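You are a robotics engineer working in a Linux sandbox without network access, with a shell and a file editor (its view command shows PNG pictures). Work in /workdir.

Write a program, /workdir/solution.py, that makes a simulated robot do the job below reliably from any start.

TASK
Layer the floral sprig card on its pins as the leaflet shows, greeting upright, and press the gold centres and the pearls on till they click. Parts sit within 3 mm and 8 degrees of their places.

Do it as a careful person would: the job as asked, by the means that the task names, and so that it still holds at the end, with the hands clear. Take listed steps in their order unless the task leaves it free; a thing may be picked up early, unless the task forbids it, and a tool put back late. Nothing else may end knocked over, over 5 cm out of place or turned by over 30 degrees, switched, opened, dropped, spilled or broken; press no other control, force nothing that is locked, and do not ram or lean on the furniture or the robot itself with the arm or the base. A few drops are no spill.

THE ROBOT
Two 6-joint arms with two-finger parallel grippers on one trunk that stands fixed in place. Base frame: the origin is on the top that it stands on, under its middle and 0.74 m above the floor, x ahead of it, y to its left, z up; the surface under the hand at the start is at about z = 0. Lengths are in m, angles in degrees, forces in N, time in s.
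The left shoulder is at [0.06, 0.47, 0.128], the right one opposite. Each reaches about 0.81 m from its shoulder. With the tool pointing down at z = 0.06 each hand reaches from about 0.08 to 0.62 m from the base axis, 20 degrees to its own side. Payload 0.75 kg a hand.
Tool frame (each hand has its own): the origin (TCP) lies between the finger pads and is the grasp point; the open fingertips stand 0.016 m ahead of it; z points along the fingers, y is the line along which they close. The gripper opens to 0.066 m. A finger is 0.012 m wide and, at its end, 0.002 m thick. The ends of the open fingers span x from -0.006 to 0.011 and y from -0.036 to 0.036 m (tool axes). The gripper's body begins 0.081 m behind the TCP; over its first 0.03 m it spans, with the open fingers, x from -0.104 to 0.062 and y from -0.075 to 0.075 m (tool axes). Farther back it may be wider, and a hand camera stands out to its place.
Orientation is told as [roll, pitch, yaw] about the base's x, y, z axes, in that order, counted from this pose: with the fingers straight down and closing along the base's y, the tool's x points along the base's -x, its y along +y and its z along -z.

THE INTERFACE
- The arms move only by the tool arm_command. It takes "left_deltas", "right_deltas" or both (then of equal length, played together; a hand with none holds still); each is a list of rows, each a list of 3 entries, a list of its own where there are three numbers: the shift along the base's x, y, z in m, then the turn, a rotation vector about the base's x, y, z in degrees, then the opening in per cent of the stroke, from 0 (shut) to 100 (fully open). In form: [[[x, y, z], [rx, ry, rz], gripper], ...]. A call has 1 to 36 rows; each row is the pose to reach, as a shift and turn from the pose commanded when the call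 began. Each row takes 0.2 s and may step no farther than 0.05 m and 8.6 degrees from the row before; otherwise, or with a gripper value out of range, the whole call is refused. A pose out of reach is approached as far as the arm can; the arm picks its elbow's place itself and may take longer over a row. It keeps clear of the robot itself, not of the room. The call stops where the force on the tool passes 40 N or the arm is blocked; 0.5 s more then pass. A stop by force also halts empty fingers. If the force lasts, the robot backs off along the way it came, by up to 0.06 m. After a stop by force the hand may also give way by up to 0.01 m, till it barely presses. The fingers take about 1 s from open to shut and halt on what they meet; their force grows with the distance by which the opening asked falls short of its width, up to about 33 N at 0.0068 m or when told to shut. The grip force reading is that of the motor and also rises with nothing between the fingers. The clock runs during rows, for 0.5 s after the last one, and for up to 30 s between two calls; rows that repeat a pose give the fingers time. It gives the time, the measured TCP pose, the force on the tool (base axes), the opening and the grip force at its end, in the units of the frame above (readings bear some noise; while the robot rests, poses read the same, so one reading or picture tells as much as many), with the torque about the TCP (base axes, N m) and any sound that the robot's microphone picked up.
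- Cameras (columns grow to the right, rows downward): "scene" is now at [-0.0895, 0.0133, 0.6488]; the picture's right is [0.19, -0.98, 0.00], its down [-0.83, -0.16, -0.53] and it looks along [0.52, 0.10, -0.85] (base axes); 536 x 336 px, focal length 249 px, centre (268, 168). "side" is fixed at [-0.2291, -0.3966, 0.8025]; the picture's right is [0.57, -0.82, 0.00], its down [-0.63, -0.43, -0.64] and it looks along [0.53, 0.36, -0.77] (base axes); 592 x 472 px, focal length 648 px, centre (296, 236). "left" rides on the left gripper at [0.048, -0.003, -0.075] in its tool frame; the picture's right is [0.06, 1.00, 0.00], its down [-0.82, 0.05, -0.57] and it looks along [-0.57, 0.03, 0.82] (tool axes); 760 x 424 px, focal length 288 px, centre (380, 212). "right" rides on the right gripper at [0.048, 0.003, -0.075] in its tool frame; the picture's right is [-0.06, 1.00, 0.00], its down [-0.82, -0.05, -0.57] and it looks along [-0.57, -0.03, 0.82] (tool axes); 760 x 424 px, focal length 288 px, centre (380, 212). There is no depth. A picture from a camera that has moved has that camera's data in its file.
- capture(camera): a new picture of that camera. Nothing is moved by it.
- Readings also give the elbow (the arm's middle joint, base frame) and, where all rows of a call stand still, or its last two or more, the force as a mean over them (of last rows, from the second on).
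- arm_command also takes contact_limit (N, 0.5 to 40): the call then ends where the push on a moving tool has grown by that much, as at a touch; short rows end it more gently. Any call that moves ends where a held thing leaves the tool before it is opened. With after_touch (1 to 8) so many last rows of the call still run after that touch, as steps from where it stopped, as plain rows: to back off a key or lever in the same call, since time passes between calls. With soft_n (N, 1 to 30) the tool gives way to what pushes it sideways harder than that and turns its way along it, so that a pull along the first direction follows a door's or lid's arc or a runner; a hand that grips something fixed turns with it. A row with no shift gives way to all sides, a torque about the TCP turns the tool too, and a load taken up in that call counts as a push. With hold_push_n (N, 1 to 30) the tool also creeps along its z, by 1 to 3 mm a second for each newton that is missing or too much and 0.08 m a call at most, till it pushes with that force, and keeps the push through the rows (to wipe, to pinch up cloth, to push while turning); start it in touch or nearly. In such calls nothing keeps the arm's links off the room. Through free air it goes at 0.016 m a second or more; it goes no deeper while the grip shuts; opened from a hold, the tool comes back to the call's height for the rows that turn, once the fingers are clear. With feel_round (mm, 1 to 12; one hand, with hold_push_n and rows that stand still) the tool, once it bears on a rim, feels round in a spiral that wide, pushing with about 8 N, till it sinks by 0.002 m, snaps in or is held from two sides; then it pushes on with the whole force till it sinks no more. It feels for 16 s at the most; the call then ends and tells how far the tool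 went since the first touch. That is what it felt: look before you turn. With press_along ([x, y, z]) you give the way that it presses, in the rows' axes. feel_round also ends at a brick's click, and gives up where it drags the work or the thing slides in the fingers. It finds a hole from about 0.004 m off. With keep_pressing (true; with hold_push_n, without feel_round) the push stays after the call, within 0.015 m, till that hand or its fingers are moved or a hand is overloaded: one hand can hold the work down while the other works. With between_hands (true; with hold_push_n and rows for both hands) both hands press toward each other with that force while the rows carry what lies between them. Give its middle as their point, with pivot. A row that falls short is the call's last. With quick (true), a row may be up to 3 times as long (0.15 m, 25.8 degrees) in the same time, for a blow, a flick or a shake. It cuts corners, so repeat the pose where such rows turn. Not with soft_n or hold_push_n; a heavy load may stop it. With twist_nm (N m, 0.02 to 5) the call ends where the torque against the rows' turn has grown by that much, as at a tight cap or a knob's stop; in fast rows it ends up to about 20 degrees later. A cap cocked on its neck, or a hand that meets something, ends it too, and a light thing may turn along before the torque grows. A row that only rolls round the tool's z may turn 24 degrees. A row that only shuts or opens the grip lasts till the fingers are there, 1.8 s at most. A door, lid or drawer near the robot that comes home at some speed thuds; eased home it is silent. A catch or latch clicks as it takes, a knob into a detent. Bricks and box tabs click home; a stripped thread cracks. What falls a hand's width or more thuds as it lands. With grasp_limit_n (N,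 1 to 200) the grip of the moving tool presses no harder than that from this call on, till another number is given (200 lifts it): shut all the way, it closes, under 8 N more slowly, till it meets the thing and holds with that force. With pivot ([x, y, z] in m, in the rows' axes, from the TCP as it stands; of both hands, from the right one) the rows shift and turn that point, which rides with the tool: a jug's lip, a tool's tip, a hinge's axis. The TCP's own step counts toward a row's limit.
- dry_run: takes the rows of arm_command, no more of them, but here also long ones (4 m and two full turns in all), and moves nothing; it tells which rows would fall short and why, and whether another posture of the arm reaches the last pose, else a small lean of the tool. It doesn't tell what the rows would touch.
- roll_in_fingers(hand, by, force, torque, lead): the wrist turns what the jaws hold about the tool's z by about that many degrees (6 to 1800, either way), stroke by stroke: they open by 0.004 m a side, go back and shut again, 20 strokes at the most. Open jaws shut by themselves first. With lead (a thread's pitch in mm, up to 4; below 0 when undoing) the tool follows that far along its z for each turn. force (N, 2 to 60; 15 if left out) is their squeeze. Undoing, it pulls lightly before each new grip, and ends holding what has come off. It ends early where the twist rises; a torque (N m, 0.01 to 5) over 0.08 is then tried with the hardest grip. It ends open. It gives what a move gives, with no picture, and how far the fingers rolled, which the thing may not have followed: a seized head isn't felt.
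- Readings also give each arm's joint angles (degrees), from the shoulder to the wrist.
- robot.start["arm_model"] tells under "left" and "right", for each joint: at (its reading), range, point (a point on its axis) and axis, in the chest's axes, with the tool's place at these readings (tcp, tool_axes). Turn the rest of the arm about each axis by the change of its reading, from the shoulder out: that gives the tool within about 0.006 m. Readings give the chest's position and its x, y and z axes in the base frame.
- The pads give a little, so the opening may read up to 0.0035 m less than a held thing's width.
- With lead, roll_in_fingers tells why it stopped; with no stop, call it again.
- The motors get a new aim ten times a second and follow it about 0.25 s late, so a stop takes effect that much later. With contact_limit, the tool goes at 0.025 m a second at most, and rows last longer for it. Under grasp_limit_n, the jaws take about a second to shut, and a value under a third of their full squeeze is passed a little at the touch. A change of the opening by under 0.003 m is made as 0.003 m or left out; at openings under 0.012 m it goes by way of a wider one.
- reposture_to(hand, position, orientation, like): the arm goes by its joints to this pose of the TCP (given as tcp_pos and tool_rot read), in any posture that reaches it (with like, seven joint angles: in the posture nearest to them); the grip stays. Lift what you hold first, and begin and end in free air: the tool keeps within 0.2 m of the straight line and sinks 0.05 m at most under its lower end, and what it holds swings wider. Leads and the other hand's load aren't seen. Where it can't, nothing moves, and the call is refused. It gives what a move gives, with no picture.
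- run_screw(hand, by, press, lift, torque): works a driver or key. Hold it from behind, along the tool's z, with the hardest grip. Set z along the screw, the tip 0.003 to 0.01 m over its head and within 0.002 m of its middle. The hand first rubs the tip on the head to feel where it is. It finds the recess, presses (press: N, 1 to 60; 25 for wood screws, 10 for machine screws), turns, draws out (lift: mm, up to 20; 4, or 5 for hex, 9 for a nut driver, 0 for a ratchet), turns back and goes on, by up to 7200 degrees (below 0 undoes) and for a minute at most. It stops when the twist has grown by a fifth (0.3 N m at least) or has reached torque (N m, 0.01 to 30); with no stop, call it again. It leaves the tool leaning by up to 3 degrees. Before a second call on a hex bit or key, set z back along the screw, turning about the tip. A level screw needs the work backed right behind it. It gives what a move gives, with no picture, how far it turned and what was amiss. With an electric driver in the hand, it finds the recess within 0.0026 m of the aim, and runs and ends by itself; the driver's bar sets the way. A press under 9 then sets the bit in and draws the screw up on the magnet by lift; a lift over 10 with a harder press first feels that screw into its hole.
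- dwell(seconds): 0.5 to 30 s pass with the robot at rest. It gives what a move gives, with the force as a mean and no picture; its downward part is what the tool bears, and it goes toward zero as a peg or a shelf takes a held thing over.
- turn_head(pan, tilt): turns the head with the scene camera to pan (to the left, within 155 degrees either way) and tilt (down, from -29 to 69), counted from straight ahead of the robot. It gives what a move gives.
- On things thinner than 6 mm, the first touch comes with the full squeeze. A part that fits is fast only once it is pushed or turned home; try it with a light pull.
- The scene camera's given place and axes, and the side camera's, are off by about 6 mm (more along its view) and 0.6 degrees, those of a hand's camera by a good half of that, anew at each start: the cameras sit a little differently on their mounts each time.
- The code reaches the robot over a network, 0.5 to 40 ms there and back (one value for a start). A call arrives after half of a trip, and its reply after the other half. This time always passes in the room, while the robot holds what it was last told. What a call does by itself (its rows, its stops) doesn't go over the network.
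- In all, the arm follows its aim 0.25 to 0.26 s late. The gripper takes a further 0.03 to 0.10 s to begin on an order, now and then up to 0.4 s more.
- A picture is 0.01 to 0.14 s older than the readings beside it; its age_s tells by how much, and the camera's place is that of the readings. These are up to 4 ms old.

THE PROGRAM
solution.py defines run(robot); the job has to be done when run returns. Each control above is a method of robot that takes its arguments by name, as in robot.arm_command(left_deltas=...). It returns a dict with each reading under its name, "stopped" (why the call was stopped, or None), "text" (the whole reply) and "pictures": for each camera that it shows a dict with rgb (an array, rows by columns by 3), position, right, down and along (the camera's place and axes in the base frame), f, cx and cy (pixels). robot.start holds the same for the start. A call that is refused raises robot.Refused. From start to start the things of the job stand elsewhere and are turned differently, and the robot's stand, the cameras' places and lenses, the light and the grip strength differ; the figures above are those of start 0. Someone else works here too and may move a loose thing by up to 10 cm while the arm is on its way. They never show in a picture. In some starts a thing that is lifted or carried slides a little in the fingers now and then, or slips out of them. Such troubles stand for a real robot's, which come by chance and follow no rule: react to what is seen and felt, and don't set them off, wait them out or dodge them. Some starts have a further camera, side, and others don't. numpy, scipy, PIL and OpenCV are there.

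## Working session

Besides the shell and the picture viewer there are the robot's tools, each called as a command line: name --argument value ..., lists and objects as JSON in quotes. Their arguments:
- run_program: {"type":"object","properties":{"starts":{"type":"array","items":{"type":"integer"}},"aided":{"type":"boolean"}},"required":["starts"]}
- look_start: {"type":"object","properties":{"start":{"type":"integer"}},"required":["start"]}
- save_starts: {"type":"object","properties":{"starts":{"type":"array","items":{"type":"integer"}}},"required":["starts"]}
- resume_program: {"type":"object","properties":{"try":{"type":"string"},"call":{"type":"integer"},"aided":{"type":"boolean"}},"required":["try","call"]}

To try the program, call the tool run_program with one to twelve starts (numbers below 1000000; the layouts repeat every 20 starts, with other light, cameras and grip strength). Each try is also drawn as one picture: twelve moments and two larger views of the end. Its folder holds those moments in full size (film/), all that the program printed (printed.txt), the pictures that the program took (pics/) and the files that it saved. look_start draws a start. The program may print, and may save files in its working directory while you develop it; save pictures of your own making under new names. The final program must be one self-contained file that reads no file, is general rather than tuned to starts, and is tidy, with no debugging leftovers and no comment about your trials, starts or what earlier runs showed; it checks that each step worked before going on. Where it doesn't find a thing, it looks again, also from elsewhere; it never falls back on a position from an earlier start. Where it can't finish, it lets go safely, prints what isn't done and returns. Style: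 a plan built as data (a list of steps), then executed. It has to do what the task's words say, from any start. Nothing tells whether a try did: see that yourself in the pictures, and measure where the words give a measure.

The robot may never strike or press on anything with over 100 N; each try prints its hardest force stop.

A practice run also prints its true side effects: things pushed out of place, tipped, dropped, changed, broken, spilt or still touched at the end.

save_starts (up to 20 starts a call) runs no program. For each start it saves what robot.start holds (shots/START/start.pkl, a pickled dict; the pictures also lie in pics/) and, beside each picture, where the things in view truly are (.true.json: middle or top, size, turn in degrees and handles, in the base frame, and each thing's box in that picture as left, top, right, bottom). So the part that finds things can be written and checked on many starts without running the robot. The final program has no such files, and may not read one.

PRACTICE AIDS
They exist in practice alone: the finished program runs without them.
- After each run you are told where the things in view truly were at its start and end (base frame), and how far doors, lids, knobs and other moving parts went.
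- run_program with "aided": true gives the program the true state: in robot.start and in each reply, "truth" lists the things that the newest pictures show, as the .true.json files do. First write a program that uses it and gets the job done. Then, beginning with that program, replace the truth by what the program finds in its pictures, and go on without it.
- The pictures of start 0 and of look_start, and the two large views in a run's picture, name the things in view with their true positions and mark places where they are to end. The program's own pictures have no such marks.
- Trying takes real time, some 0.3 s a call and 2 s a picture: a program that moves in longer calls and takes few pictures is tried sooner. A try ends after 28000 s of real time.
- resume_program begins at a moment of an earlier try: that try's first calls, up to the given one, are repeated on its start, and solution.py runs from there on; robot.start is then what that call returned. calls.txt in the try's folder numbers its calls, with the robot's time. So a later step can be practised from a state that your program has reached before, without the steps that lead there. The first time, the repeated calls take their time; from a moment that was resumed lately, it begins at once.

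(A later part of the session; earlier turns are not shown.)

```bash
cd /workdir; cat src/d_arm*
```

```text
# ---------------------------------------------------------------- the arms

STROKE = 66.1
CRUISE = 62                     # the height at which the fingertips clear everything
JOINTS = [0, 1, 3, 4, 5, 6]
TIP = pose((3.3, 0, 16))        # the fingertips in the tool's frame
UPRIGHT = np.diag([-1, 1, -1])  # the tool's axes when its angles read zero
LEANS = (-42 * DEG, 30 * DEG)   # how far a hand may lean about the line along which it closes
BODY = np.array([(x, y * side, -97) for x, y in ((-107, 40), (-30, 75), (25, 75), (62, 25)) for side in (1, -1)])


def down(p, yaw):
    """The hand pointing down at p, with its camera toward yaw."""
    return pose(p, turn(z=yaw) @ np.diag([1, -1, -1]))


def clearance(hand, opening, points):
    """The least distance from the points to the fingers and the gap between them."""
    x, y, z = apply(inverse(hand), points).T
    back = np.maximum(-z, 0)
    outside = [np.maximum(x - 4.85 - 0.19 * back, -4.85 - 0.375 * back - x), abs(y) - opening / 2 - 2.14 - 0.49 * back, z]
    return np.linalg.norm(np.maximum(outside, 0), axis=0).min(initial=99)


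def camera_pose(picture):
    axes = np.transpose([picture['right'], picture['down'], picture['along']])
    return pose(1e3 * np.array(picture['position']), Rotation.from_matrix(axes).as_matrix())


class Chain:
    """An arm's kinematics, as its motors read them."""

    def __init__(self, start, side, from_base):
        model = start['arm_model'][side]
        chest = from_base @ pose(1e3 * np.array(start['chest position']), np.transpose(start['chest axes']))
        self.zero, self.range = (np.array(model[key])[JOINTS] * DEG for key in ('at', 'range'))
        self.points = apply(chest, 1e3 * np.array(model['point'])[JOINTS])
        self.axes = unit(np.array(model['axis'])[JOINTS]) @ chest[:3, :3].T
        self.sense = np.sign(self.axes[0, 2])       # the arms are mirror images
        tool = Rotation.from_matrix(np.transpose(model['tool_axes'])).as_matrix()
        self.tip = chest @ pose(1e3 * np.array(model['tcp']), tool) @ TIP

    def at(self, q):
        """The hand's pose and its Jacobian."""
        moved, points, axes = np.eye(4), [], []
        for point, axis, rot in zip(self.points, self.axes, Rotation.from_rotvec(self.axes * (q - self.zero)[:, None]).as_matrix()):
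            points.append(apply(moved, point))
            axes.append(moved[:3, :3] @ axis)
            moved = moved @ pose(point - rot @ point, rot)
        hand = moved @ self.tip
        return hand, np.c_[np.cross(axes, hand[:3, 3] - points), axes].T


def solve(kinematics, goal, q):
    """Joint angles near q that give the goal, or None."""
    scale = np.array([1, 1, 1, 200, 200, 200])
    for _ in range(40):
        hand, jacobian = kinematics(q)
        error, jacobian = difference(goal, hand) * scale, jacobian * scale[:, None]
        if abs(error).max() < 0.005:
            return q
        step = np.linalg.solve(jacobian.T @ jacobian + 0.1 * np.eye(6), jacobian.T @ error)
        q = q + step / max(1, abs(step).max() / 0.3)
    return None


class Errors:
    """How far the hand truly lies from its reading: a Gaussian process over the joint angles."""
    FIXED = np.square(np.r_[[2 * DEG] * 6, [2 * DEG] * 6, [1.5] * 3, [0.5 * DEG] * 3, 10, 10, 2, 0.2 * DEG, 0.2 * DEG, DEG])

    def __init__(self):
        self.angles, self.rows, self.values = np.zeros((0, 6)), np.zeros((0, 6, 24)), np.zeros(0)
        self.gram, self.inverse, self.weights = np.zeros((0, 0)), np.zeros((0, 0)), np.zeros((0, 24))

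    @staticmethod
    def basis(hand, jacobian):
        """The effect of joint offsets, of sag, and of offsets of the tool and of the card."""
        weight_arm = jacobian[2] - np.cross(jacobian[3:].T, 120 * hand[:3, 2])[:, 2]
        card = np.eye(6)
        card[:3, 3:] = np.cross(np.eye(3), hand[:3, 3]).T
        return np.c_[jacobian, jacobian * weight_arm / [400, 400, 300, 80, 80, 80], np.kron(np.eye(2), hand[:3, :3]), card]

    def kernel(self, q, angles, ages):
        apart = np.linalg.norm((angles - q) * [1, 1, 1, 1, 1, 0.5], axis=1)
        local = (0.5 * DEG) ** 2 * np.exp(-0.5 * (apart / 0.7) ** 2) + (0.08 * DEG) ** 2 * np.exp(-apart / 0.4)
        local += (0.03 * DEG) ** 2 * np.exp(-ages / 2)
        return self.FIXED + local[:, None] * (np.arange(24) < 6)

    def links(self, q, age):
        return self.kernel(q, self.angles, np.arange(len(self.angles))[::-1] + age)

    def mean(self, q, basis):
        return basis @ np.sum(self.links(q, 0) * self.weights, axis=0)

    def doubt(self, q, basis):
        shared = (self.rows * self.links(q, 1)[:, None]).reshape(-1, 24) @ basis.T
        return basis * self.kernel(q, q[None], np.zeros(1)) @ basis.T - shared.T @ self.inverse @ shared

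    def learn(self, q, basis, error, twist, before, after):
        """Takes in a fit that moved the estimate by twist, to error, and narrowed its doubt from before to after."""
        gains, axes = np.linalg.eigh(np.linalg.inv(after) - np.linalg.inv(before))
        roots = np.sqrt(np.maximum(gains, 1e-4))
        rows = roots[:, None] * axes.T @ basis
        value = roots * (axes.T @ error) + axes.T @ np.linalg.solve(before, twist) / roots
        shared = (self.rows * self.links(q, 1)[:, None]).reshape(-1, 24) @ rows.T
        own = rows * self.kernel(q, q[None], np.zeros(1)) @ rows.T + np.eye(6)
        self.gram = np.block([[self.gram, shared], [shared.T, own]])
        self.angles, self.values = np.vstack([self.angles, q]), np.r_[self.values, value]
        self.rows = np.concatenate([self.rows, rows[None]])
        self.inverse = np.linalg.inv(self.gram)
        self.weights = np.einsum('nij,ni->nj', self.rows, np.linalg.solve(self.gram, self.values).reshape(-1, 6))


class Arm:
    """Moves a hand to true poses, through the friction in its joints."""
    # How far the command leads a joint that turns backward, and one that turns forward, at 500 mm of reach.
    LEADS = np.array([[-0.14, -1.9, -0.8, -0.2, -0.2, -0.15], [0.18, -0.35, -0.1, 0.35, 0.4, 0.2]]) * DEG
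    LEAD_RANGE = np.array([0.25, 0.7, 0.5, 0.6, 0.6, 0.3]) * DEG
    SHAKE = np.array([0.8, -0.8, 0.5, -0.4, 0]) * DEG       # leaves a wrist joint in the middle of its play
    STIFFNESS = np.array([43, 265, 227, 10, 37, 10])        # N m for each radian
    BENT = np.where(np.arange(6) == 2, 25 * DEG, -np.inf)   # keeps the elbow on its side of the stretched arm
    WRIST = np.isin(np.arange(6), (3, 4))
    FINE = ([3, 4, 5], [1, 3, 4, 5], [1, 2, 3, 4, 5], [0, 1, 2, 3, 4, 5])

    def __init__(self, robot, side, from_base):
        self.robot, self.side, self.from_base = robot, side, from_base
        self.chain, self.errors = Chain(robot.start, side, from_base), Errors()
        self.leads = self.sure_leads = self.LEADS       # as now learnt, and as learnt while not adrift
        self.read(robot.start)
        self.order, self.asked = self.q, STROKE         # commanded angles and opening
        self.adrift = True                              # whether the commanded pose is known only roughly
        self.mount = self.grey = None                   # the camera in the hand's frame; its colour cast
        self.held = self.grip = self.grip_doubt = None  # the thing in the fingers; its pose in the hand's frame
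        self.squash = 1.0                               # the share of its width that the fingers leave it
        self.origin = self.first_grip = None            # the hand's pose and the grip when it took the thing
        self.misses = 0                                 # how often it has missed the pins with this grip
        self.clicked = False                            # whether a click was heard in one of its moves

    def read(self, reply):
        rot = Rotation.from_euler('xyz', reply[f'{self.side}_tool_rot'], degrees=True).as_matrix() @ UPRIGHT
        tip = self.from_base @ pose(1e3 * np.array(reply[f'{self.side}_tcp_pos']), rot) @ TIP
        angles = np.array(reply[f'{self.side}_joint angles'])[JOINTS] * DEG
        solved = solve(self.chain.at, tip, angles)
        self.q = angles if solved is None else solved
        self.opening = 1e3 * reply[f'{self.side}_width']

    def truly(self, q):
        """The hand's true pose at these readings, and its Jacobian."""
        hand, jacobian = self.chain.at(q)
        return nudged(hand, self.errors.mean(q, Errors.basis(hand, jacobian))), jacobian

    @property
    def hand(self):
        return self.truly(self.q)[0]

    def carried(self):
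        """The held thing as it now is in the fingers."""
        hand = self.hand
        shape = self.held.shape.gripped(unit(self.grip[1, :3] * [1, 1, 0]), self.squash)
        return replace(self.held, shape=shape, pose=hand @ self.grip, doubt=turned_doubt(self.grip_doubt, hand[:3, :3]))

    def note_grip(self, thing):
        """Takes the held thing to be where this copy of it is."""
        hand = self.hand
        self.grip, self.grip_doubt = inverse(hand) @ thing.pose, turned_doubt(thing.doubt, hand[:3, :3].T)

    def doubt(self):
        return self.errors.doubt(self.q, Errors.basis(*self.chain.at(self.q)))

    def learn(self, hand, twist, before, after):
        read, jacobian = self.chain.at(self.q)
        self.errors.learn(self.q, Errors.basis(read, jacobian), difference(hand, read), twist, before, after)

    def posture(self, goal):
        """Joint angles for the goal that keep well within the arm's range, or None."""
        out = (goal[:3, 3] - 216 * goal[:3, 2] - self.chain.points[0])[:2]
        waist = np.arctan2(-out[0], out[1])
        roll = wrapped(waist - np.arctan2(goal[0, 0], -goal[1, 0]))
        q = solve(self.truly, goal, np.array([self.chain.sense * waist, 20 * DEG, 80 * DEG, 0, 80 * DEG, self.chain.sense * roll]))
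        if q is None:
            return None
        q[5] = wrapped(q[5])
        low, high = self.chain.range.T + np.array([[8, 8, 22, 8, 8, 12], [-8, -6, -15, -8, -6, -12]]) * DEG
        return q if np.all((low < q) & (q < high)) else None

    def strain(self, hand, opening=0, obstacles=np.zeros((0, 3))):
        """How awkward this pose is."""
        body = apply(hand, BODY)
        ahead, aside, _ = apply(inverse(self.from_base), body).T
        to_mast = np.maximum(ahead, abs(aside) - 40).min()
        q = self.posture(raised(hand, 70 - hand[2, 3])) if body[:, 2].min() > 30 and to_mast > 15 else None
        if q is None:
            return np.inf
        to_leaflet = np.min(215 + 0.45 * body[:, 2] - body[:, 1])
        return (25 * ramp(q[2], 58 * DEG, 22 * DEG) ** 2 + 0.2 * abs(q[5]) + 10 * ramp(to_leaflet, 12, -10)
                + 20 * ramp(to_mast, 40, 15)
                + 10 * ramp(clearance(hand, opening, obstacles), 7, 0) ** 2 + 40 * hand[2, 1] ** 2)

    def tool(self, q):
        """The TCP's pose in the base frame, as it is read at these angles."""
        return inverse(self.from_base) @ self.chain.at(q)[0] @ inverse(TIP)

    def load(self, q):
        """By how much the arm's weight scales the leads."""
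        reach = np.linalg.norm((apply(self.chain.at(q)[0], (0, 0, -150)) - self.chain.points[0])[:2]) / 500
        return np.array([[1, reach, (1 + reach) / 2, 1, 1, 1], np.ones(6)])

    def eased(self):
        """Commanded angles at which friction surely holds each joint where it is."""
        low, high = self.leads * self.load(self.q)
        return self.q + np.clip(self.order - self.q, 0.7 * low + 0.3 * high, 0.3 * low + 0.7 * high)

    def note_leads(self, ways, shaken=False):
        """Learns from the lead that is left after each joint was sent the given way or was shaken."""
        misses = (self.order - self.q) / self.load(self.q) - self.leads
        leads = self.leads + 0.4 * np.clip(misses, -0.5 * DEG, 0.5 * DEG) * np.array([ways < 0, ways > 0]) * ~self.WRIST
        leads += 0.4 * np.clip(misses.mean(axis=0), -DEG, DEG) * shaken
        self.leads = self.LEADS + np.clip(leads - self.LEADS, -self.LEAD_RANGE, self.LEAD_RANGE)
        self.leads[0] = np.minimum(self.leads[0], self.leads[1] - 0.15 * DEG)
        if not self.adrift:
            self.sure_leads = self.leads

    def anchor(self):
        """Sets the commanded pose outright, as rows only shift it. The hand must be in free air."""
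        if not self.adrift:
            return
        self.leads = self.sure_leads
        order = self.eased()
        tool = self.tool(order)
        with suppress(self.robot.Refused):
            self.read(self.robot.reposture_to(
                hand=self.side, position=(tool[:3, 3] / 1e3).tolist(), like=np.insert(order / DEG, 2, 0).tolist(),
                orientation=Rotation.from_matrix(tool[:3, :3] @ UPRIGHT).as_euler('xyz', degrees=True).tolist()))
            self.order, self.adrift = order, False

    def send(self, orders, openings=None, **options):
        """Plays rows of commanded joint angles, with one opening or with one for each row."""
        openings = np.broadcast_to(self.asked if openings is None else np.clip(openings, 0, STROKE), len(orders))
        start = self.tool(self.order)
        deltas = [difference(self.tool(q), start) for q in orders]
        rows = [[(d[:3] / 1e3).tolist(), (d[3:] / DEG).tolist(), 100 * float(w) / STROKE] for d, w in zip(deltas, openings)]
        try:
            reply = self.robot.arm_command(**{f'{self.side}_deltas': rows}, **options)
        except self.robot.Refused as refusal:
            raise Trouble(f'the {self.side} arm refused a move: {refusal}') from None
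        before = self.q
        self.read(reply)
        self.clicked |= any(sound in str(reply.get('heard')) for sound in ('click', 'snap'))
        self.order, self.asked = orders[-1], openings[-1]
        stop = reply['stopped'] or 'out of reach' * ('out of reach' in reply['text'])
        if stop:        # the command is now the pose at the stop, from which the arm has since sagged
            self.order, self.adrift = before if abs(self.q - before).max() < 1.5 * DEG else self.q, True
            raise Trouble(f'the {self.side} arm was stopped: {stop}')

    def follow(self, poses, openings=None):
        """Goes through poses that lie close together, one in each row."""
        q, lead, orders = self.q, self.order - self.q, []
        for goal in poses:
            before, q = q, solve(self.truly, goal, np.maximum(q, self.BENT))
            if q is None or np.any((q < self.chain.range[:, 0]) | (q > self.chain.range[:, 1])):
                raise OutOfReach(f'the {self.side} arm cannot reach {goal[:3, 3].round()}')
            low, high = self.leads * self.load(q)
            lead = np.clip(lead + 10 * (q - before), low, high)
            orders.append(q + lead)
        openings = np.broadcast_to(self.asked if openings is None else openings, len(orders))
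        orders, openings = orders + orders[-1:], np.r_[openings, openings[-1]]
        for k in range(0, len(orders), 36):
            self.send(orders[k:k + 36], openings[k:k + 36])
        self.note_leads(1.0 * (lead >= high) - (lead <= low))

    def line(self, start, goal, speed):
        """Poses along the straight line to the goal, with the hand turned the way that its joints allow."""
        first, last = self.posture(start), self.posture(goal)
        yaw, swing = wrapped(np.arctan2(goal[1, 0], goal[0, 0]) - np.arctan2(start[1, 0], start[0, 0])), 0
        if first is not None and last is not None and max(abs(first[3]), abs(last[3])) < 1:
            by_joints = self.chain.sense * (last - first) @ [1, 0, 0, 0, 0, -1]
            yaw, swing = by_joints + wrapped(yaw - by_joints), abs(last - first).max()
        way = difference(goal, pose(start[:3, 3], turn(z=yaw) @ start[:3, :3]))
        turning = max(abs(yaw) + np.linalg.norm(way[3:]), swing)
        count = int(1.25 * max(np.linalg.norm(way[:3]) / speed, turning / (6.5 * DEG))) + 2
        pace = np.minimum(np.minimum(np.arange(count) + 1.5, np.arange(count)[::-1] + 0.5), max(1, count / 6))
        return [pose(start[:3, 3] + share * way[:3], turn(z=(share - 1) * yaw) @ turn(*share * way[3:]) @ turn(z=yaw) @ start[:3, :3])
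                for share in np.cumsum(pace) / pace.sum()]

    def arc(self, start, goal, speed):
        """Poses along the joints' shortest way to the goal, lifted where that would dip."""
        first, last = self.posture(start), self.posture(goal)
        if first is None or last is None:
            return self.line(start, goal, speed)
        poses = [self.truly(q)[0] for q in np.linspace(first, last, int(abs(last - first).sum() / (4.5 * DEG)) + 3)[1:]]
        return [raised(hand, max(0, min(start[2, 3], goal[2, 3]) - hand[2, 3])) for hand in poses]

    def travel(self, *goals, opening=None, speed=36):
        """Goes through the goals, along straight lines if it can, to within a few millimetres."""
        legs = list(zip((self.hand, *goals), goals))
        try:
            self.follow([hand for leg in legs for hand in self.line(*leg, speed)], opening)
        except OutOfReach:
            self.follow([hand for leg in legs for hand in self.arc(*leg, speed)], opening)

    def carry(self, goal, opening=None):
        """Goes to the goal over the top of everything."""
        if self.adrift and self.hand[2, 3] < 44:
            self.travel(raised(self.hand, CRUISE - self.hand[2, 3]))
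        self.anchor()
        ways = [raised(end, CRUISE - end[2, 3]) for end in (self.hand, goal) if end[2, 3] < CRUISE - 8]
        self.travel(*ways, goal, opening=opening)

    def settle(self, goal, tolerance, point=(0, 0, 0), tries=8, stride=np.inf, shake=True):
        """Brings a point of the hand to where the goal puts it, moving as few joints as will do.

        The tolerance holds for the place across and in height (mm), and for lean and yaw (degrees).
        No step changes the height by more than the stride. Returns whether the tolerance was met.
        """
        scale, gaps = np.repeat(tolerance, [2, 1, 2, 1]) * [1, 1, 1, DEG, DEG, DEG], []
        for attempt in range(tries + 1):
            hand, jacobian = self.truly(self.q)
            jacobian[:3] += np.cross(jacobian[3:].T, hand[:3, :3] @ point).T
            error, jacobian = difference(goal @ pose(point), hand @ pose(point)) / scale, jacobian / scale[:, None]
            met = max(np.hypot(*error[:2]), np.hypot(*error[3:5]), abs(error[2]), abs(error[5])) < 1
            gaps.append(np.linalg.norm((error * scale)[:3]))
            if gaps[-1] > min(gaps) + 8:
                self.adrift = True
                raise Trouble(f'the {self.side} arm drifts off')
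            if met or attempt == tries:
                return met
            error[2] = np.clip(error[2], -stride / scale[2], stride / scale[2])
            for joints in self.FINE:
                step, firm = np.zeros(6), np.array([3, 3, 1, 1, 1, 1])
                step[joints] = np.linalg.lstsq(jacobian[:, joints] * firm[:, None], error * firm, rcond=None)[0]
                left = error - jacobian @ step
                if max(np.hypot(*left[3:5]), abs(left).max()) < 0.85:
                    break
            step *= np.linalg.norm(jacobian * step, axis=0) > 0.4
            self.shift(step / max(1, abs(step).max() / (3 * DEG)), shake)

    def shift(self, step, shake=False):
        """Turns joints by small angles; those with none are eased so that friction holds them."""
        low, high = self.leads * self.load(self.q)
        shaken = self.WRIST & (step != 0) & shake
        lead = np.where(shaken, (low + high) / 2, np.where(step > 0, high, low))
        first, last = (np.where(step != 0, self.q + lead + share * step, self.eased()) for share in (0.5, 1))
        orders = np.array([first] + [last] * (4 if shaken.any() else 1))
        self.send(orders + np.outer(self.SHAKE[:len(orders)], shaken))
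        self.note_leads(np.sign(step), shaken)

    def lift(self, height):
        """Rises straight up in small steps, as is needed to come off a pin. Returns whether the hand followed."""
        goal = raised(self.hand, height)
        self.settle(goal, (2, 2.5, 3, 3), stride=3.5, tries=3 + int(height / 3), shake=False)
        return goal[2, 3] - self.hand[2, 3] < max(2.5, height / 2)

    def rise(self, point):
        """The hand's twist that comes of raising a point of it by 1 mm with the shoulder alone."""
        hand, jacobian = self.truly(self.q)
        gain = (jacobian[:3, 1] + np.cross(jacobian[3:, 1], hand[:3, :3] @ point))[2]
        return jacobian[:, 1] / gain, 1 / gain

    def swung(self, goal, height, point):
        """The pose at that height above the goal from which the shoulder alone brings the hand to it."""
        return nudged(goal, self.rise(point)[0] * height)

    def swing(self, height, point):
        """Changes the height by the shoulder alone, which keeps the hand on a sure arc."""
        self.shift(np.eye(6)[1] * height * self.rise(point)[1])

    def push(self, start, force):
        """Presses straight down with about that force from the angles at the start."""
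        torque = -force * self.truly(start)[1][2] / 1e3
        low, high = self.leads * self.load(start)
        order = start + np.interp(torque, (-1, 1), (0, 1)) * (high - low) + low + torque / self.STIFFNESS
        self.send(np.linspace(self.order, order, 5)[[1, 2, 3, 4, 4]])

    def fingers(self, opening):
        self.send([self.eased()] * 3, opening)

    def squeeze(self, force, opening=0):
        """Shuts the fingers to that opening, but with no more than that force."""
        for _ in range(5):
            before = self.opening
            with suppress(Trouble):     # a part that gives way is reported as having left the fingers
                self.send([self.eased()] * 4, opening, grasp_limit_n=force)
                if before - self.opening < 0.3:
                    break
```

```bash
cd /workdir; cat src/a_head* src/b_shapes*; cat dev/harness.py dev/all.py
```

```text
"""Layers the floral sprig card on its pins and presses the centres and pearls on.

Lengths are in mm and angles in radians. Poses are 4 x 4 matrices in the card's
frame: x to the card's right, y to its top, z up from the table. A hand's pose is
that of the point between its fingertips, with the tool's axes.
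"""
from collections import defaultdict
from contextlib import suppress
from copy import copy
from dataclasses import dataclass, replace
from itertools import product

import cv2
import numpy as np
from scipy.spatial import cKDTree
from scipy.spatial.transform import Rotation

DEG = np.pi / 180


class Trouble(Exception):
    """A step did not work out."""


class OutOfReach(Trouble):
    """The way of a hand leaves its arm's reach."""


# ---------------------------------------------------------------- geometry

def pose(p=(0, 0, 0), rot=np.eye(3)):
    out = np.eye(4)
    out[:3, :3], out[:3, 3] = rot, p
    return out


def turn(x=0.0, y=0.0, z=0.0):
    return Rotation.from_rotvec([x, y, z]).as_matrix()


def inverse(t):
    return pose(-t[:3, :3].T @ t[:3, 3], t[:3, :3].T)


def apply(t, points):
    return np.asarray(points, float) @ t[:3, :3].T + t[:3, 3]


def nudged(t, twist):
    """The pose shifted by twist[:3] and turned about its origin by twist[3:]."""
    return pose(t[:3, 3] + twist[:3], turn(*twist[3:]) @ t[:3, :3])


def difference(a, b):
    """The twist that takes pose b to pose a."""
    return np.r_[a[:3, 3] - b[:3, 3], Rotation.from_matrix(a[:3, :3] @ b[:3, :3].T).as_rotvec()]


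def raised(t, height):
    return pose(t[:3, 3] + [0, 0, height], t[:3, :3])


def heading(t):
    return np.arctan2(t[1, 0] - t[0, 1], t[0, 0] + t[1, 1])


def wrapped(angle, period=2 * np.pi):
    return (angle + period / 2) % period - period / 2


def unit(v):
    return v / (np.linalg.norm(v, axis=-1, keepdims=True) + 1e-12)


def ramp(x, start, end):
    return np.clip((x - start) / (end - start), 0, 1)


def spread(xy, z, lean, yaw):
    """Covariance of a pose from its standard deviations in mm and degrees."""
    return np.diag(np.square([xy, xy, z, lean * DEG, lean * DEG, yaw * DEG]))


def turned_doubt(doubt, rot):
    both = np.kron(np.eye(2), rot)
    return both @ doubt @ both.T


def circle(radius, angles):
    return radius * np.c_[np.cos(angles), np.sin(angles)]


def at_height(points, z):
    return np.c_[points, np.broadcast_to(z, len(points))]


def along_edges(corners, spacing, closed=True):
    """Points along a polygon's edges, and the edges' directions there."""
    ends = np.roll(corners, -1, axis=0)
    points, ways = [], []
    for a, b in list(zip(corners, ends))[:None if closed else -1]:
        count = max(1, round(np.linalg.norm(b - a) / spacing))
        points.append(a + (np.arange(count)[:, None] + 0.5) / count * (b - a))
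        ways.append(np.tile(unit(b - a), (count, 1)))
    return np.vstack(points), np.vstack(ways)


# ---------------------------------------------------------------- the kit's shapes

MAT_TOP = 9.0
CARD_TOP = 14.0
PANEL_TOP = 16.3
HOLE = 2.47     # radius
PINS = {'pink': (-43, 5, 35.5), 'orange': (2, 21, 35.5), 'yellow': (46, 8, 35.5),
        'left': (-41, -42, 27.5), 'right': (41, -42, 27.5)}


class Flat:
    """A cut-out, given by its upper rim (anticlockwise), the height of its edge, and its holes."""
    halo = 0    # pixels by which its whole outline may seem swollen or shrunk

    def __init__(self, rim, edge, symmetry, holes=((0, 0),), thickness=3.7, spacing=1.5, printed=0):
        self.printed = printed      # radius within which print hides its own colour
        self.edge, self.period, self.top = edge, 2 * np.pi / symmetry, rim[:, 2].max()
        self.holes, self.thickness = at_height(np.reshape(holes, (-1, 2)), 0), thickness
        self.points, self.ways = along_edges(rim, spacing)
        self.radius = np.linalg.norm(self.points[:, :2], axis=1).max()
        self.bore = np.zeros((2, 0, 3))

    def rests(self, leaning):
        """The ways in which it may lie on a level top, or lean on something, as poses."""
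        if not leaning:
            return [pose(rot=turn(z=yaw)) for yaw in np.arange(0, self.period, 2 / self.radius)]
        ways = product(circle(1, np.arange(8) * np.pi / 4), (25 * DEG, 50 * DEG), np.arange(0, self.period, 4 / self.radius))
        return [pose((0, 0, 0.5 * self.radius * np.sin(lean)), turn(*lean * axis) @ turn(z=yaw)) for axis, lean, yaw in ways]

    def gripped(self, axis, scale):
        """The shape squeezed along an axis, with its holes open to view."""
        shape, squeeze = copy(self), np.eye(3) + (scale - 1) * np.outer(axis, axis)
        shape.points, shape.ways = self.points @ squeeze, unit(self.ways @ squeeze)
        ring = at_height(circle(HOLE, -np.arange(24) * np.pi / 12), 0)
        shape.bore = np.array([(self.holes[:, None] + ring @ squeeze).reshape(-1, 3),
                               np.tile(unit(np.cross(ring, [0, 0, 1]) @ squeeze), (len(self.holes), 1))])
        return shape

    def span(self, middle, yaw):
        """The middle and the width of what the fingers close on, set about that middle with that yaw."""
        across = (self.points - middle) @ turn(z=yaw)
        low, high = np.percentile(across[abs(across[:, 0]) < 6.5, 1], (0, 100))
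        return middle + turn(z=yaw)[:, 1] * (low + high) / 2, high - low

    def cover(self, eye):
        facing = np.sum((eye - self.points) * np.cross(self.ways, [0, 0, 1]), axis=1) > 0
        return self.points - facing[:, None] * [0, 0, self.edge]

    def outline(self, eye):
        """Points of the outline as seen from the eye, and its direction there."""
        points, ways = self.bore
        slant = np.sum((eye - points) * np.cross(ways, [0, 0, 1]), axis=1) / eye[2]
        sight = self.thickness * np.linalg.norm((eye - points)[:, :2], axis=1) / eye[2]
        clear = 2 * HOLE * abs(slant) * self.thickness > sight ** 2
        points = points + (slant < 0)[:, None] * [0, 0, self.thickness]
        return np.vstack([self.cover(eye), points[clear]]), np.vstack([self.ways, ways[clear]])


class Round:
    """A convex turned body, given by (radius, height) pairs."""
    period, printed, halo, holes = 0.1, 0, 1.2, np.zeros((1, 3))

    def __init__(self, profile):
        angles = np.arange(48) * np.pi / 24
        self.points = np.vstack([at_height(circle(r, angles), z) for r, z in profile])
        self.radius, _, self.top = self.points.max(axis=0)

    def rests(self, leaning):
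        toppled = pose((-self.top / 2, 0, self.radius), turn(y=np.pi / (4 if leaning else 2)))
        return [np.eye(4), *(pose(rot=turn(z=yaw * 20 * DEG)) @ toppled for yaw in range(18))]

    def gripped(self, axis, scale):
        return self

    def span(self, middle, yaw):
        return middle, 2 * self.radius

    def cover(self, eye):
        sight = unit(-eye)
        across = unit(np.cross(sight, [0.01, 1, 0]))
        rays = self.points - eye
        flat = rays @ np.c_[across, np.cross(across, sight)] / (rays @ sight)[:, None]
        return self.points[cv2.convexHull(np.float32(flat * 1e3), returnPoints=False)[:, 0]]

    def outline(self, eye):
        return along_edges(self.cover(eye), 0.8)


def rectangle(half_x, half_y, z, edge, spacing=3.5):
    corners = np.array([[-1, -1], [1, -1], [1, 1], [-1, 1]]) * [half_x, half_y]
    return Flat(at_height(corners, z), edge, 2, [p[:2] for p in PINS.values()], edge, spacing)


def stem_shape(half_width=2.68, ring=7.14):
    """The stem, about its middle hole."""
    spine = np.array([(-72.8, -23.9), (-59.8, -8), *(PINS[c][:2] for c in ('pink', 'orange', 'yellow')), (71.8, 15.8)])
    spine -= PINS['orange'][:2]
    rim = []
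    for line in (spine, spine[::-1]):
        ways = np.unwrap(np.arctan2(*np.diff(line, axis=0).T[::-1]))
        for joint, before, after in zip(line[1:-1], ways, ways[1:]):
            if abs(joint[0]) < 50:
                neck = np.arcsin(half_width / ring)
                rim.append(joint + circle(ring, np.linspace(before - np.pi + neck, after - neck, 13)))
            else:
                rim.append(joint + circle(half_width, [(before + after - np.pi) / 2]))
        rim.append(line[-1] + circle(half_width, ways[-1] + np.linspace(-np.pi / 2, np.pi / 2, 5)))
    return Flat(at_height(np.vstack(rim), 3.1), 3.0, 1, spine[2:5], 3.1)


def leaf_shape():
    quarter = np.array([(32.9, 0), (30.4, 2.95), (27.3, 5.53), (24.3, 7.45), (21.3, 8.84), (18.2, 9.55), (15.2, 9.45),
                        (12.1, 8.58), (9.1, 7.22), (7.1, 5.4), (4.96, 5), (3.5, 6.1), (1.8, 6.8), (0, 7.05)])
    half = np.vstack([quarter, quarter[-2:0:-1] * [-1, 1]])
    return Flat(at_height(np.vstack([half, -half]), 2.5), 2.5, 2, thickness=2.5)


def blossom_shape(radius, height, cup):
    angles = np.array([-33, -29, -24, -18, -12, -6, 0, 6, 12, 18, 24, 29, 33]) * DEG
    radii = radius * np.interp(abs(angles) / DEG, [0, 6, 12, 18, 24, 29, 33], [1, .985, .97, .923, .873, .795, .713])
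    petal = at_height(circle(radii[:, None], angles), height - cup * (radius - radii * np.cos(angles)))
    return Flat(np.vstack([petal @ turn(z=k * 72 * DEG).T for k in range(5)]), 0, 5)


def banner_shape(length=55.85, width=9.03, notch=4.7):
    half = np.array([(length, -width), (length - notch, 0), (length, width)])
    return Flat(at_height(np.vstack([half, -half]), 5.0), 5.0, 2, [(-41, 0), (41, 0)], 5.0, printed=29)


def cap_shape(radius, height, dome):
    arc = np.linspace(0, np.pi / 2, 8)
    return Round([(radius, 0), *np.c_[radius * np.cos(arc), height - dome * (1 - np.sin(arc))]])


class Ink:
    """The edges of a print, each with the ink on its left."""
    top = halo = 0

    def __init__(self, points, ways):
        self.points, self.ways = points, ways

    def outline(self, eye):
        return self.points, self.ways

    def cover(self, eye):
        return self.points


class Fingers:
    """The edges of both fingers that the hand's own camera sees."""
    SIDE = np.array([(10.1, 15.9, -28), (4.85, 2.14, 0), (4.85, 0, 0), (-4.85, 0, 0), (-16.1, 3.2, -30)])
    top = halo = 0

    def __init__(self, opening):
        self.sides = [(self.SIDE + [0, opening / 2, 0]) * [1, sign, 1] for sign in (1, -1)]

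    def outline(self, eye):
        lines = [along_edges(side[k:k + 2][::sign], 1.0, closed=False)
                 for side, sign in zip(self.sides, (1, -1)) for k in (0, 2, 3)]
        return np.vstack([p[1:-1] for p, _ in lines]), np.vstack([w[1:-1] for _, w in lines])

    def cover(self, eye):
        return self.sides[0]


@dataclass(eq=False)
class Thing:
    name: str
    colour: str
    shape: object
    rest: float                 # height of its underside where it is laid out
    pose: np.ndarray = None     # None while its place is unknown
    doubt: np.ndarray = None    # covariance of the pose
    trail: tuple = ()           # where it has been, the latest place first
    slack: tuple = (0, 0)       # how far its height (mm) and its lean (degrees) may be off
    placed: bool = False
    fast: bool = False          # whether it has clicked home

    @property
    def summit(self):
        return self.pose[2, 3] + self.shape.top

    @property
    def toppled(self):
        return self.pose[2, 2] < 0.5

    @property
    def middle(self):
        return apply(self.pose, (0, 0, self.shape.top / 2))

    def note_place(self, place):
        self.trail = (place[:2], *(old for old in self.trail if np.hypot(*(place[:2] - old)) > 25))[:2]

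    def lose(self, place):
        """Notes that it is no longer known where it lies, but that it may be near that place."""
        self.pose, self.placed = None, False
        self.note_place(place)

    def footprint(self):
        """Points all over the area under it."""
        return apply(self.pose, np.vstack([self.shape.points[::3] * [share, share, 0] for share in (0.25, 0.5, 0.75, 1)]))


def kit():
    leaves, centre, pearl = leaf_shape(), cap_shape(6.25, 14, 4.9), cap_shape(5.9, 11.7, 4.8)
    things = [
        Thing('card', 'pink', rectangle(85.35, 60.4, 0.3, 0), CARD_TOP),
        Thing('mat', 'grey', rectangle(339.4, 139.5, MAT_TOP, MAT_TOP, 6), 0),
        Thing('panel', 'white', rectangle(82.29, 57.26, 2, 2), 23),
        Thing('banner', 'navy', banner_shape(), 23),
        Thing('large pink', 'pink', blossom_shape(23.3, 9.8, 0.25), 21),
        Thing('large orange', 'orange', blossom_shape(20.2, 9.8, 0.33), 21),
        Thing('large yellow', 'yellow', blossom_shape(17.74, 9.7, 0.40), 21),
        Thing('small pink', 'pink', blossom_shape(16.77, 8.9, 0.37), 21),
        Thing('small orange', 'orange', blossom_shape(14.55, 8.8, 0.54), 21),
        Thing('small yellow', 'yellow', blossom_shape(12.75, 8.8, 0.68), 21),
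        *(Thing(f'leaves {k}', 'green', leaves, 21) for k in (1, 2, 3)),
        Thing('stem', 'green', stem_shape(), 21),
        *(Thing(f'centre {k}', 'gold', centre, MAT_TOP) for k in (1, 2, 3)),
        *(Thing(f'pearl {k}', 'pearl', pearl, MAT_TOP) for k in (1, 2)),
    ]
    return {thing.name: thing for thing in things}


# ---- dev harness
import pickle, time, os
np.set_printoptions(precision=2, suppress=True, linewidth=220, legacy='1.25')
VERBOSE = True
def tilt(t): return np.arccos(np.clip(t[2, 2], -1, 1))
import builtins, re
LOG = open('log.txt', 'w', buffering=1)
def print(*a):
    builtins.print(*a, file=LOG); line = ' '.join(map(str, a))
    if re.match(r'[a-zG][a-z A-Z()]*: |Traceback|calls|DROP', line) and not line.endswith(': done'): builtins.print(line[:1500 if 'Traceback' in line else 70])
class Rec:
    def __init__(s, robot): s.r = robot; s.start = robot.start; s.Refused = robot.Refused; s.n = 0; s.npic = 0; s.looks = []; s.truth = None; s.moves = []; s.wr = []
    def __getattr__(s, k):
        if k.startswith('__'): raise AttributeError(k)
        f = getattr(s.r, k)
        def g(**kw):
            out = f(**kw); s.n += 1
            if k == 'capture': s.pic = out['pictures'][kw['camera']]; s.truth = out.get('truth'); s.npic += 1
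            else:
                s.last = out
                extra = [l for l in out['text'].split('\n') if not l.startswith(('left_', 'right_', 'chest', 'head', 'clock', 'stops so far', 'right joints', 'left joints'))]
                if extra: print('   call', s.n, extra)
            return out
        return g
def ringdump(b): return b.ring and ((b.ring.shape.points, b.ring.shape.ways), b.ring.pose, b.ring.doubt)
_look = Bench.look
def look(b, arm, *a, **k):
    r = b.robot
    st = dict(side=arm.side, hand=arm.hand, doubt=arm.doubt(), mount=arm.mount, grey=arm.grey, opening=arm.opening, held=arm.held and arm.held.name, squash=arm.squash, grip=arm.grip, grip_doubt=arm.grip_doubt,
              things={n: (t.pose, t.doubt, t.placed, t.slack) for n, t in b.things.items()}, rough=[t.name for t in b.rough], q=arm.q, other={s: (o.hand, o.held and o.held.name, o.grip, o.opening) for s, o in b.arms.items()})
    st['ring'] = ringdump(b)
    v = _look(b, arm, *a, **k)
    st.update(call=r.n, pic={**r.pic, 'rgb': cv2.imencode('.png', r.pic['rgb'])[1]}, truth=r.truth, after=arm.hand, grip_after=arm.grip, things_after={n: t.pose for n, t in b.things.items()}); r.looks.append(st)
    e = difference(arm.hand, st['hand']); st['other_after'] = {s: (o.hand, o.held and o.held.name, o.grip, o.opening) for s, o in b.arms.items()}; h = a[0] if a else arm
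    if VERBOSE: print(f'  look {len(r.looks)-1} call {r.n} {arm.side[0]} at', arm.hand[:3, 3].round(), 'innov', e[:3], 'hits', sum(m.hits for m in v.matches.values()), '/', sum(m.shown for m in v.matches.values()),
        *(('grip', h.grip[:3, 3], 'is', (h.hand @ h.grip)[:3, 3], Rotation.from_matrix((h.hand @ h.grip)[:3, :3]).as_euler('xyz', degrees=True).round(1), v.matches[h.held].hits, v.matches[h.held].shown) if h.held and h.held in v.matches else ()))
    return v
Bench.look = look
_read = Arm.read
def read(a, reply):
    _read(a, reply); a.pinch = reply[f'{a.side}_finger_force']; a.force = a.from_base[:3, :3] @ reply[f'{a.side}_contact_force']
Arm.read = read
_send = Arm.send
def send(a, orders, *x, **k):
    q0 = a.q; o0 = a.order; out = _send(a, orders, *x, **k)
    a.robot.moves.append((a.robot.n, a.side, len(orders), q0, o0, a.q, a.order, a.leads.mean(0), a.hand, a.force, a.opening)); return out
Arm.send = send
_settle = Arm.settle
def settle(a, goal, tol, *x, **k):
    n = len(a.robot.moves); pt = np.array(k.get('point', x[0] if x else (0, 0, 0)), float); e0 = apply(goal, pt) - apply(a.hand, pt); ok = _settle(a, goal, tol, *x, **k)
    E = np.array([e0] + [apply(goal, pt) - apply(m[8], pt) for m in a.robot.moves[n:]])
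    if VERBOSE: print('  settle', ok, 'xy', np.hypot(E[:, 0], E[:, 1]).round(1), 'z', E[:, 2].round(1), 'rot', (difference(goal, a.hand)[3:] / DEG).round(1), 'F', a.force.round())
    return ok
Arm.settle = settle
STATE = dict(k=0, step=None, b=None)
def checkpoint(b):
    r = b.robot; st = STATE['step']
    open(f'ck_{r.n}.pkl', 'wb').write(pickle.dumps(dict(dump(b), k=STATE['k'], thing=st and st.thing and st.thing.name, misses=st and st.misses, base=getattr(b, 'true_base', None))))
    print('CHECKPOINT', r.n, 'step', STATE['k'], 'clock', r.last.get('clock'))
def dump(b):
    return dict(ring=ringdump(b), bench={k: v for k, v in vars(b).items() if isinstance(v, (np.ndarray, int, float, str))}, things={n: {k: v for k, v in vars(t).items() if k != 'shape'} for n, t in b.things.items()}, rough=[t.name for t in b.rough],
        arms={s: {**{k: v for k, v in vars(a).items() if k not in ('robot', 'chain', 'errors', 'held')}, 'held': a.held and a.held.name, 'errors': vars(a.errors), 'chain': vars(a.chain)} for s, a in b.arms.items()})
def restore(r, path):
    d = pickle.load(open(path, 'rb')); b = Bench.__new__(Bench); vars(b).update(d['bench']); b.robot = r; b.things = kit(); b.card, b.mat, b.panel = b.things['card'], b.things['mat'], b.things['panel']
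    for n, t in d['things'].items():
        if n in b.things: vars(b.things[n]).update({k: v for k, v in t.items() if k not in ('name', 'colour', 'rest')})
    b.ring = d.get('ring') and Thing('ring', 'ink', Ink(*d['ring'][0]), PANEL_TOP, *d['ring'][1:], placed=True)
    b.rough = {b.things[n] for n in d['rough']}; b.arms = {}
    for s, x in d['arms'].items():
        a = b.arms[s] = Arm.__new__(Arm); a.adrift = True; vars(a).update(x); a.robot = r; a.held = x['held'] and b.things[x['held']]
        a.errors = Errors(); vars(a.errors).update(x['errors']); a.chain = Chain.__new__(Chain); vars(a.chain).update(x['chain'])
    return b, d
def tr(b, name):
    r = b.robot; out = []
    if getattr(b, 'true_base', None) is None: return out
    name = {'leaves': 'leaf', 'centre': 'gold'}.get(name, name)
    for t in r.truth or []:
        if name in t['name']: out.append((apply(b.true_base, 1e3 * np.array(t['centre'])).round(1).tolist(), round(t['yaw'] + 90, 1), t['tilt'], t['foot_top_z']))
    return out
_carry_out = carry_out
def carry_out(b, step):
    STATE.update(step=step, b=b); r = b.robot
    if getattr(b, 'true_base', None) is None and r.start.get('truth') and STATE['k'] == 0:
        p = [t for t in r.start['truth'] if t['name'] == 'inked panel'][0]['centre']; b.true_base = pose((1e3*p[1]-230, -(1e3*p[0]+10), 0), turn(z=90*DEG))
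    if STATE['k'] == 0: print('map', {n: None if t.pose is None else t.pose[:2, 3].round().tolist() for n, t in b.things.items()}, 'rough', [t.name for t in b.rough])
    checkpoint(b); _carry_out(b, step); t = step.thing
    print('PLACED', t.name, (difference(t.pose, step.target(t))[:3]).round(1), round(wrapped(heading(t.pose) - step.angle * DEG, t.shape.period) / DEG, 1), 'truth', tr(b, step.part)); STATE['k'] += 1; STATE['step'] = None
_regroup = regroup
def regroup(b, arm):
    if arm.side == 'left': print('  TROUBLE truth', tr(b, STATE['step'].part)); checkpoint(b)
    _regroup(b, arm)
    if arm.side == 'right': checkpoint(b)
_choose_grasp = choose_grasp
def choose_grasp(b, s, t):
    out = _choose_grasp(b, s, t); print(' grasp', t.name, out[0].side, 'at', t.pose[:3, 3].round(1), 'yaw', round(heading(t.pose @ out[1] @ pose(rot=np.diag([1, -1, -1]))) / DEG), 'lean', round(180 - tilt(out[1]) / DEG), 'width', round(out[2], 1)); return out
_squeeze = Arm.squeeze
def squeeze(a, *x): _squeeze(a, *x); print('  squeezed', x, 'opening', round(a.opening, 1), 'pinch', a.pinch)
Arm.squeeze = squeeze
_push = Arm.push
def push(a, start, force):
    try: _push(a, start, force)
    finally: print('  push', force, a.hand[:3, 3], (difference(a.hand, a.truly(start)[0])[3:] / DEG).round(1), a.force, a.clicked)
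Arm.push = push
_examine = Bench.examine
def examine(b, v, t, radius):
    p = t.pose; ok = _examine(b, v, t, radius)
    print('   examine', t.name, ok, v.matches[t].hits, v.matches[t].shown, 'moved', (t.pose - p)[:3, 3].round(1), 'to', t.pose[:3, 3].round(1), Rotation.from_matrix(t.pose[:3, :3]).as_euler('xyz', degrees=True).round(1)); return ok
Bench.examine = examine
_locate = Bench.locate
def locate(b, t, place):
    t0 = time.process_time(); ok = _locate(b, t, place)
    print('   locate', t.name, np.round(place), ok, *((t.pose[:3, 3].round(1), 'up', t.pose[:3, 2].round(2), 'yaw', round(heading(t.pose) / DEG), t.slack) if ok else ()), 'truth', tr(b, STATE['step'].part), 'cpu', round(time.process_time() - t0)); b.robot.looks[-1]['locate'] = (t.name, place)
    return ok
Bench.locate = locate
real_run = run
def resume(r, run_name, call):
    b, d = restore(r, f'/workdir/runs/{run_name}/ck_{call}.pkl'); r.n = call; r.last = r.start; STATE['k'] = d['k']
    steps = [replace(s) for s in PLAN[d['k']:]]; steps[0].thing = d['thing'] and b.things[d['thing']]; steps[0].misses = d.get('misses') or 0; STATE['step'] = steps[0]
    return b, steps
def go_on(b, steps):
    try:
        for s in steps: carry_out(b, s)
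    finally: leave(b)
def run(robot):
    r = Rec(robot); t0 = time.time()
    try: main(r)
    except Exception:
        import traceback; print(traceback.format_exc()[-1500:])
    finally:
        pickle.dump((r.looks, r.moves), open('data.pkl', 'wb')); print('calls', r.n, 'pics', r.npic, 'real', round(time.time() - t0), 'cpu', round(time.process_time()))
def main(r): real_run(r)
```

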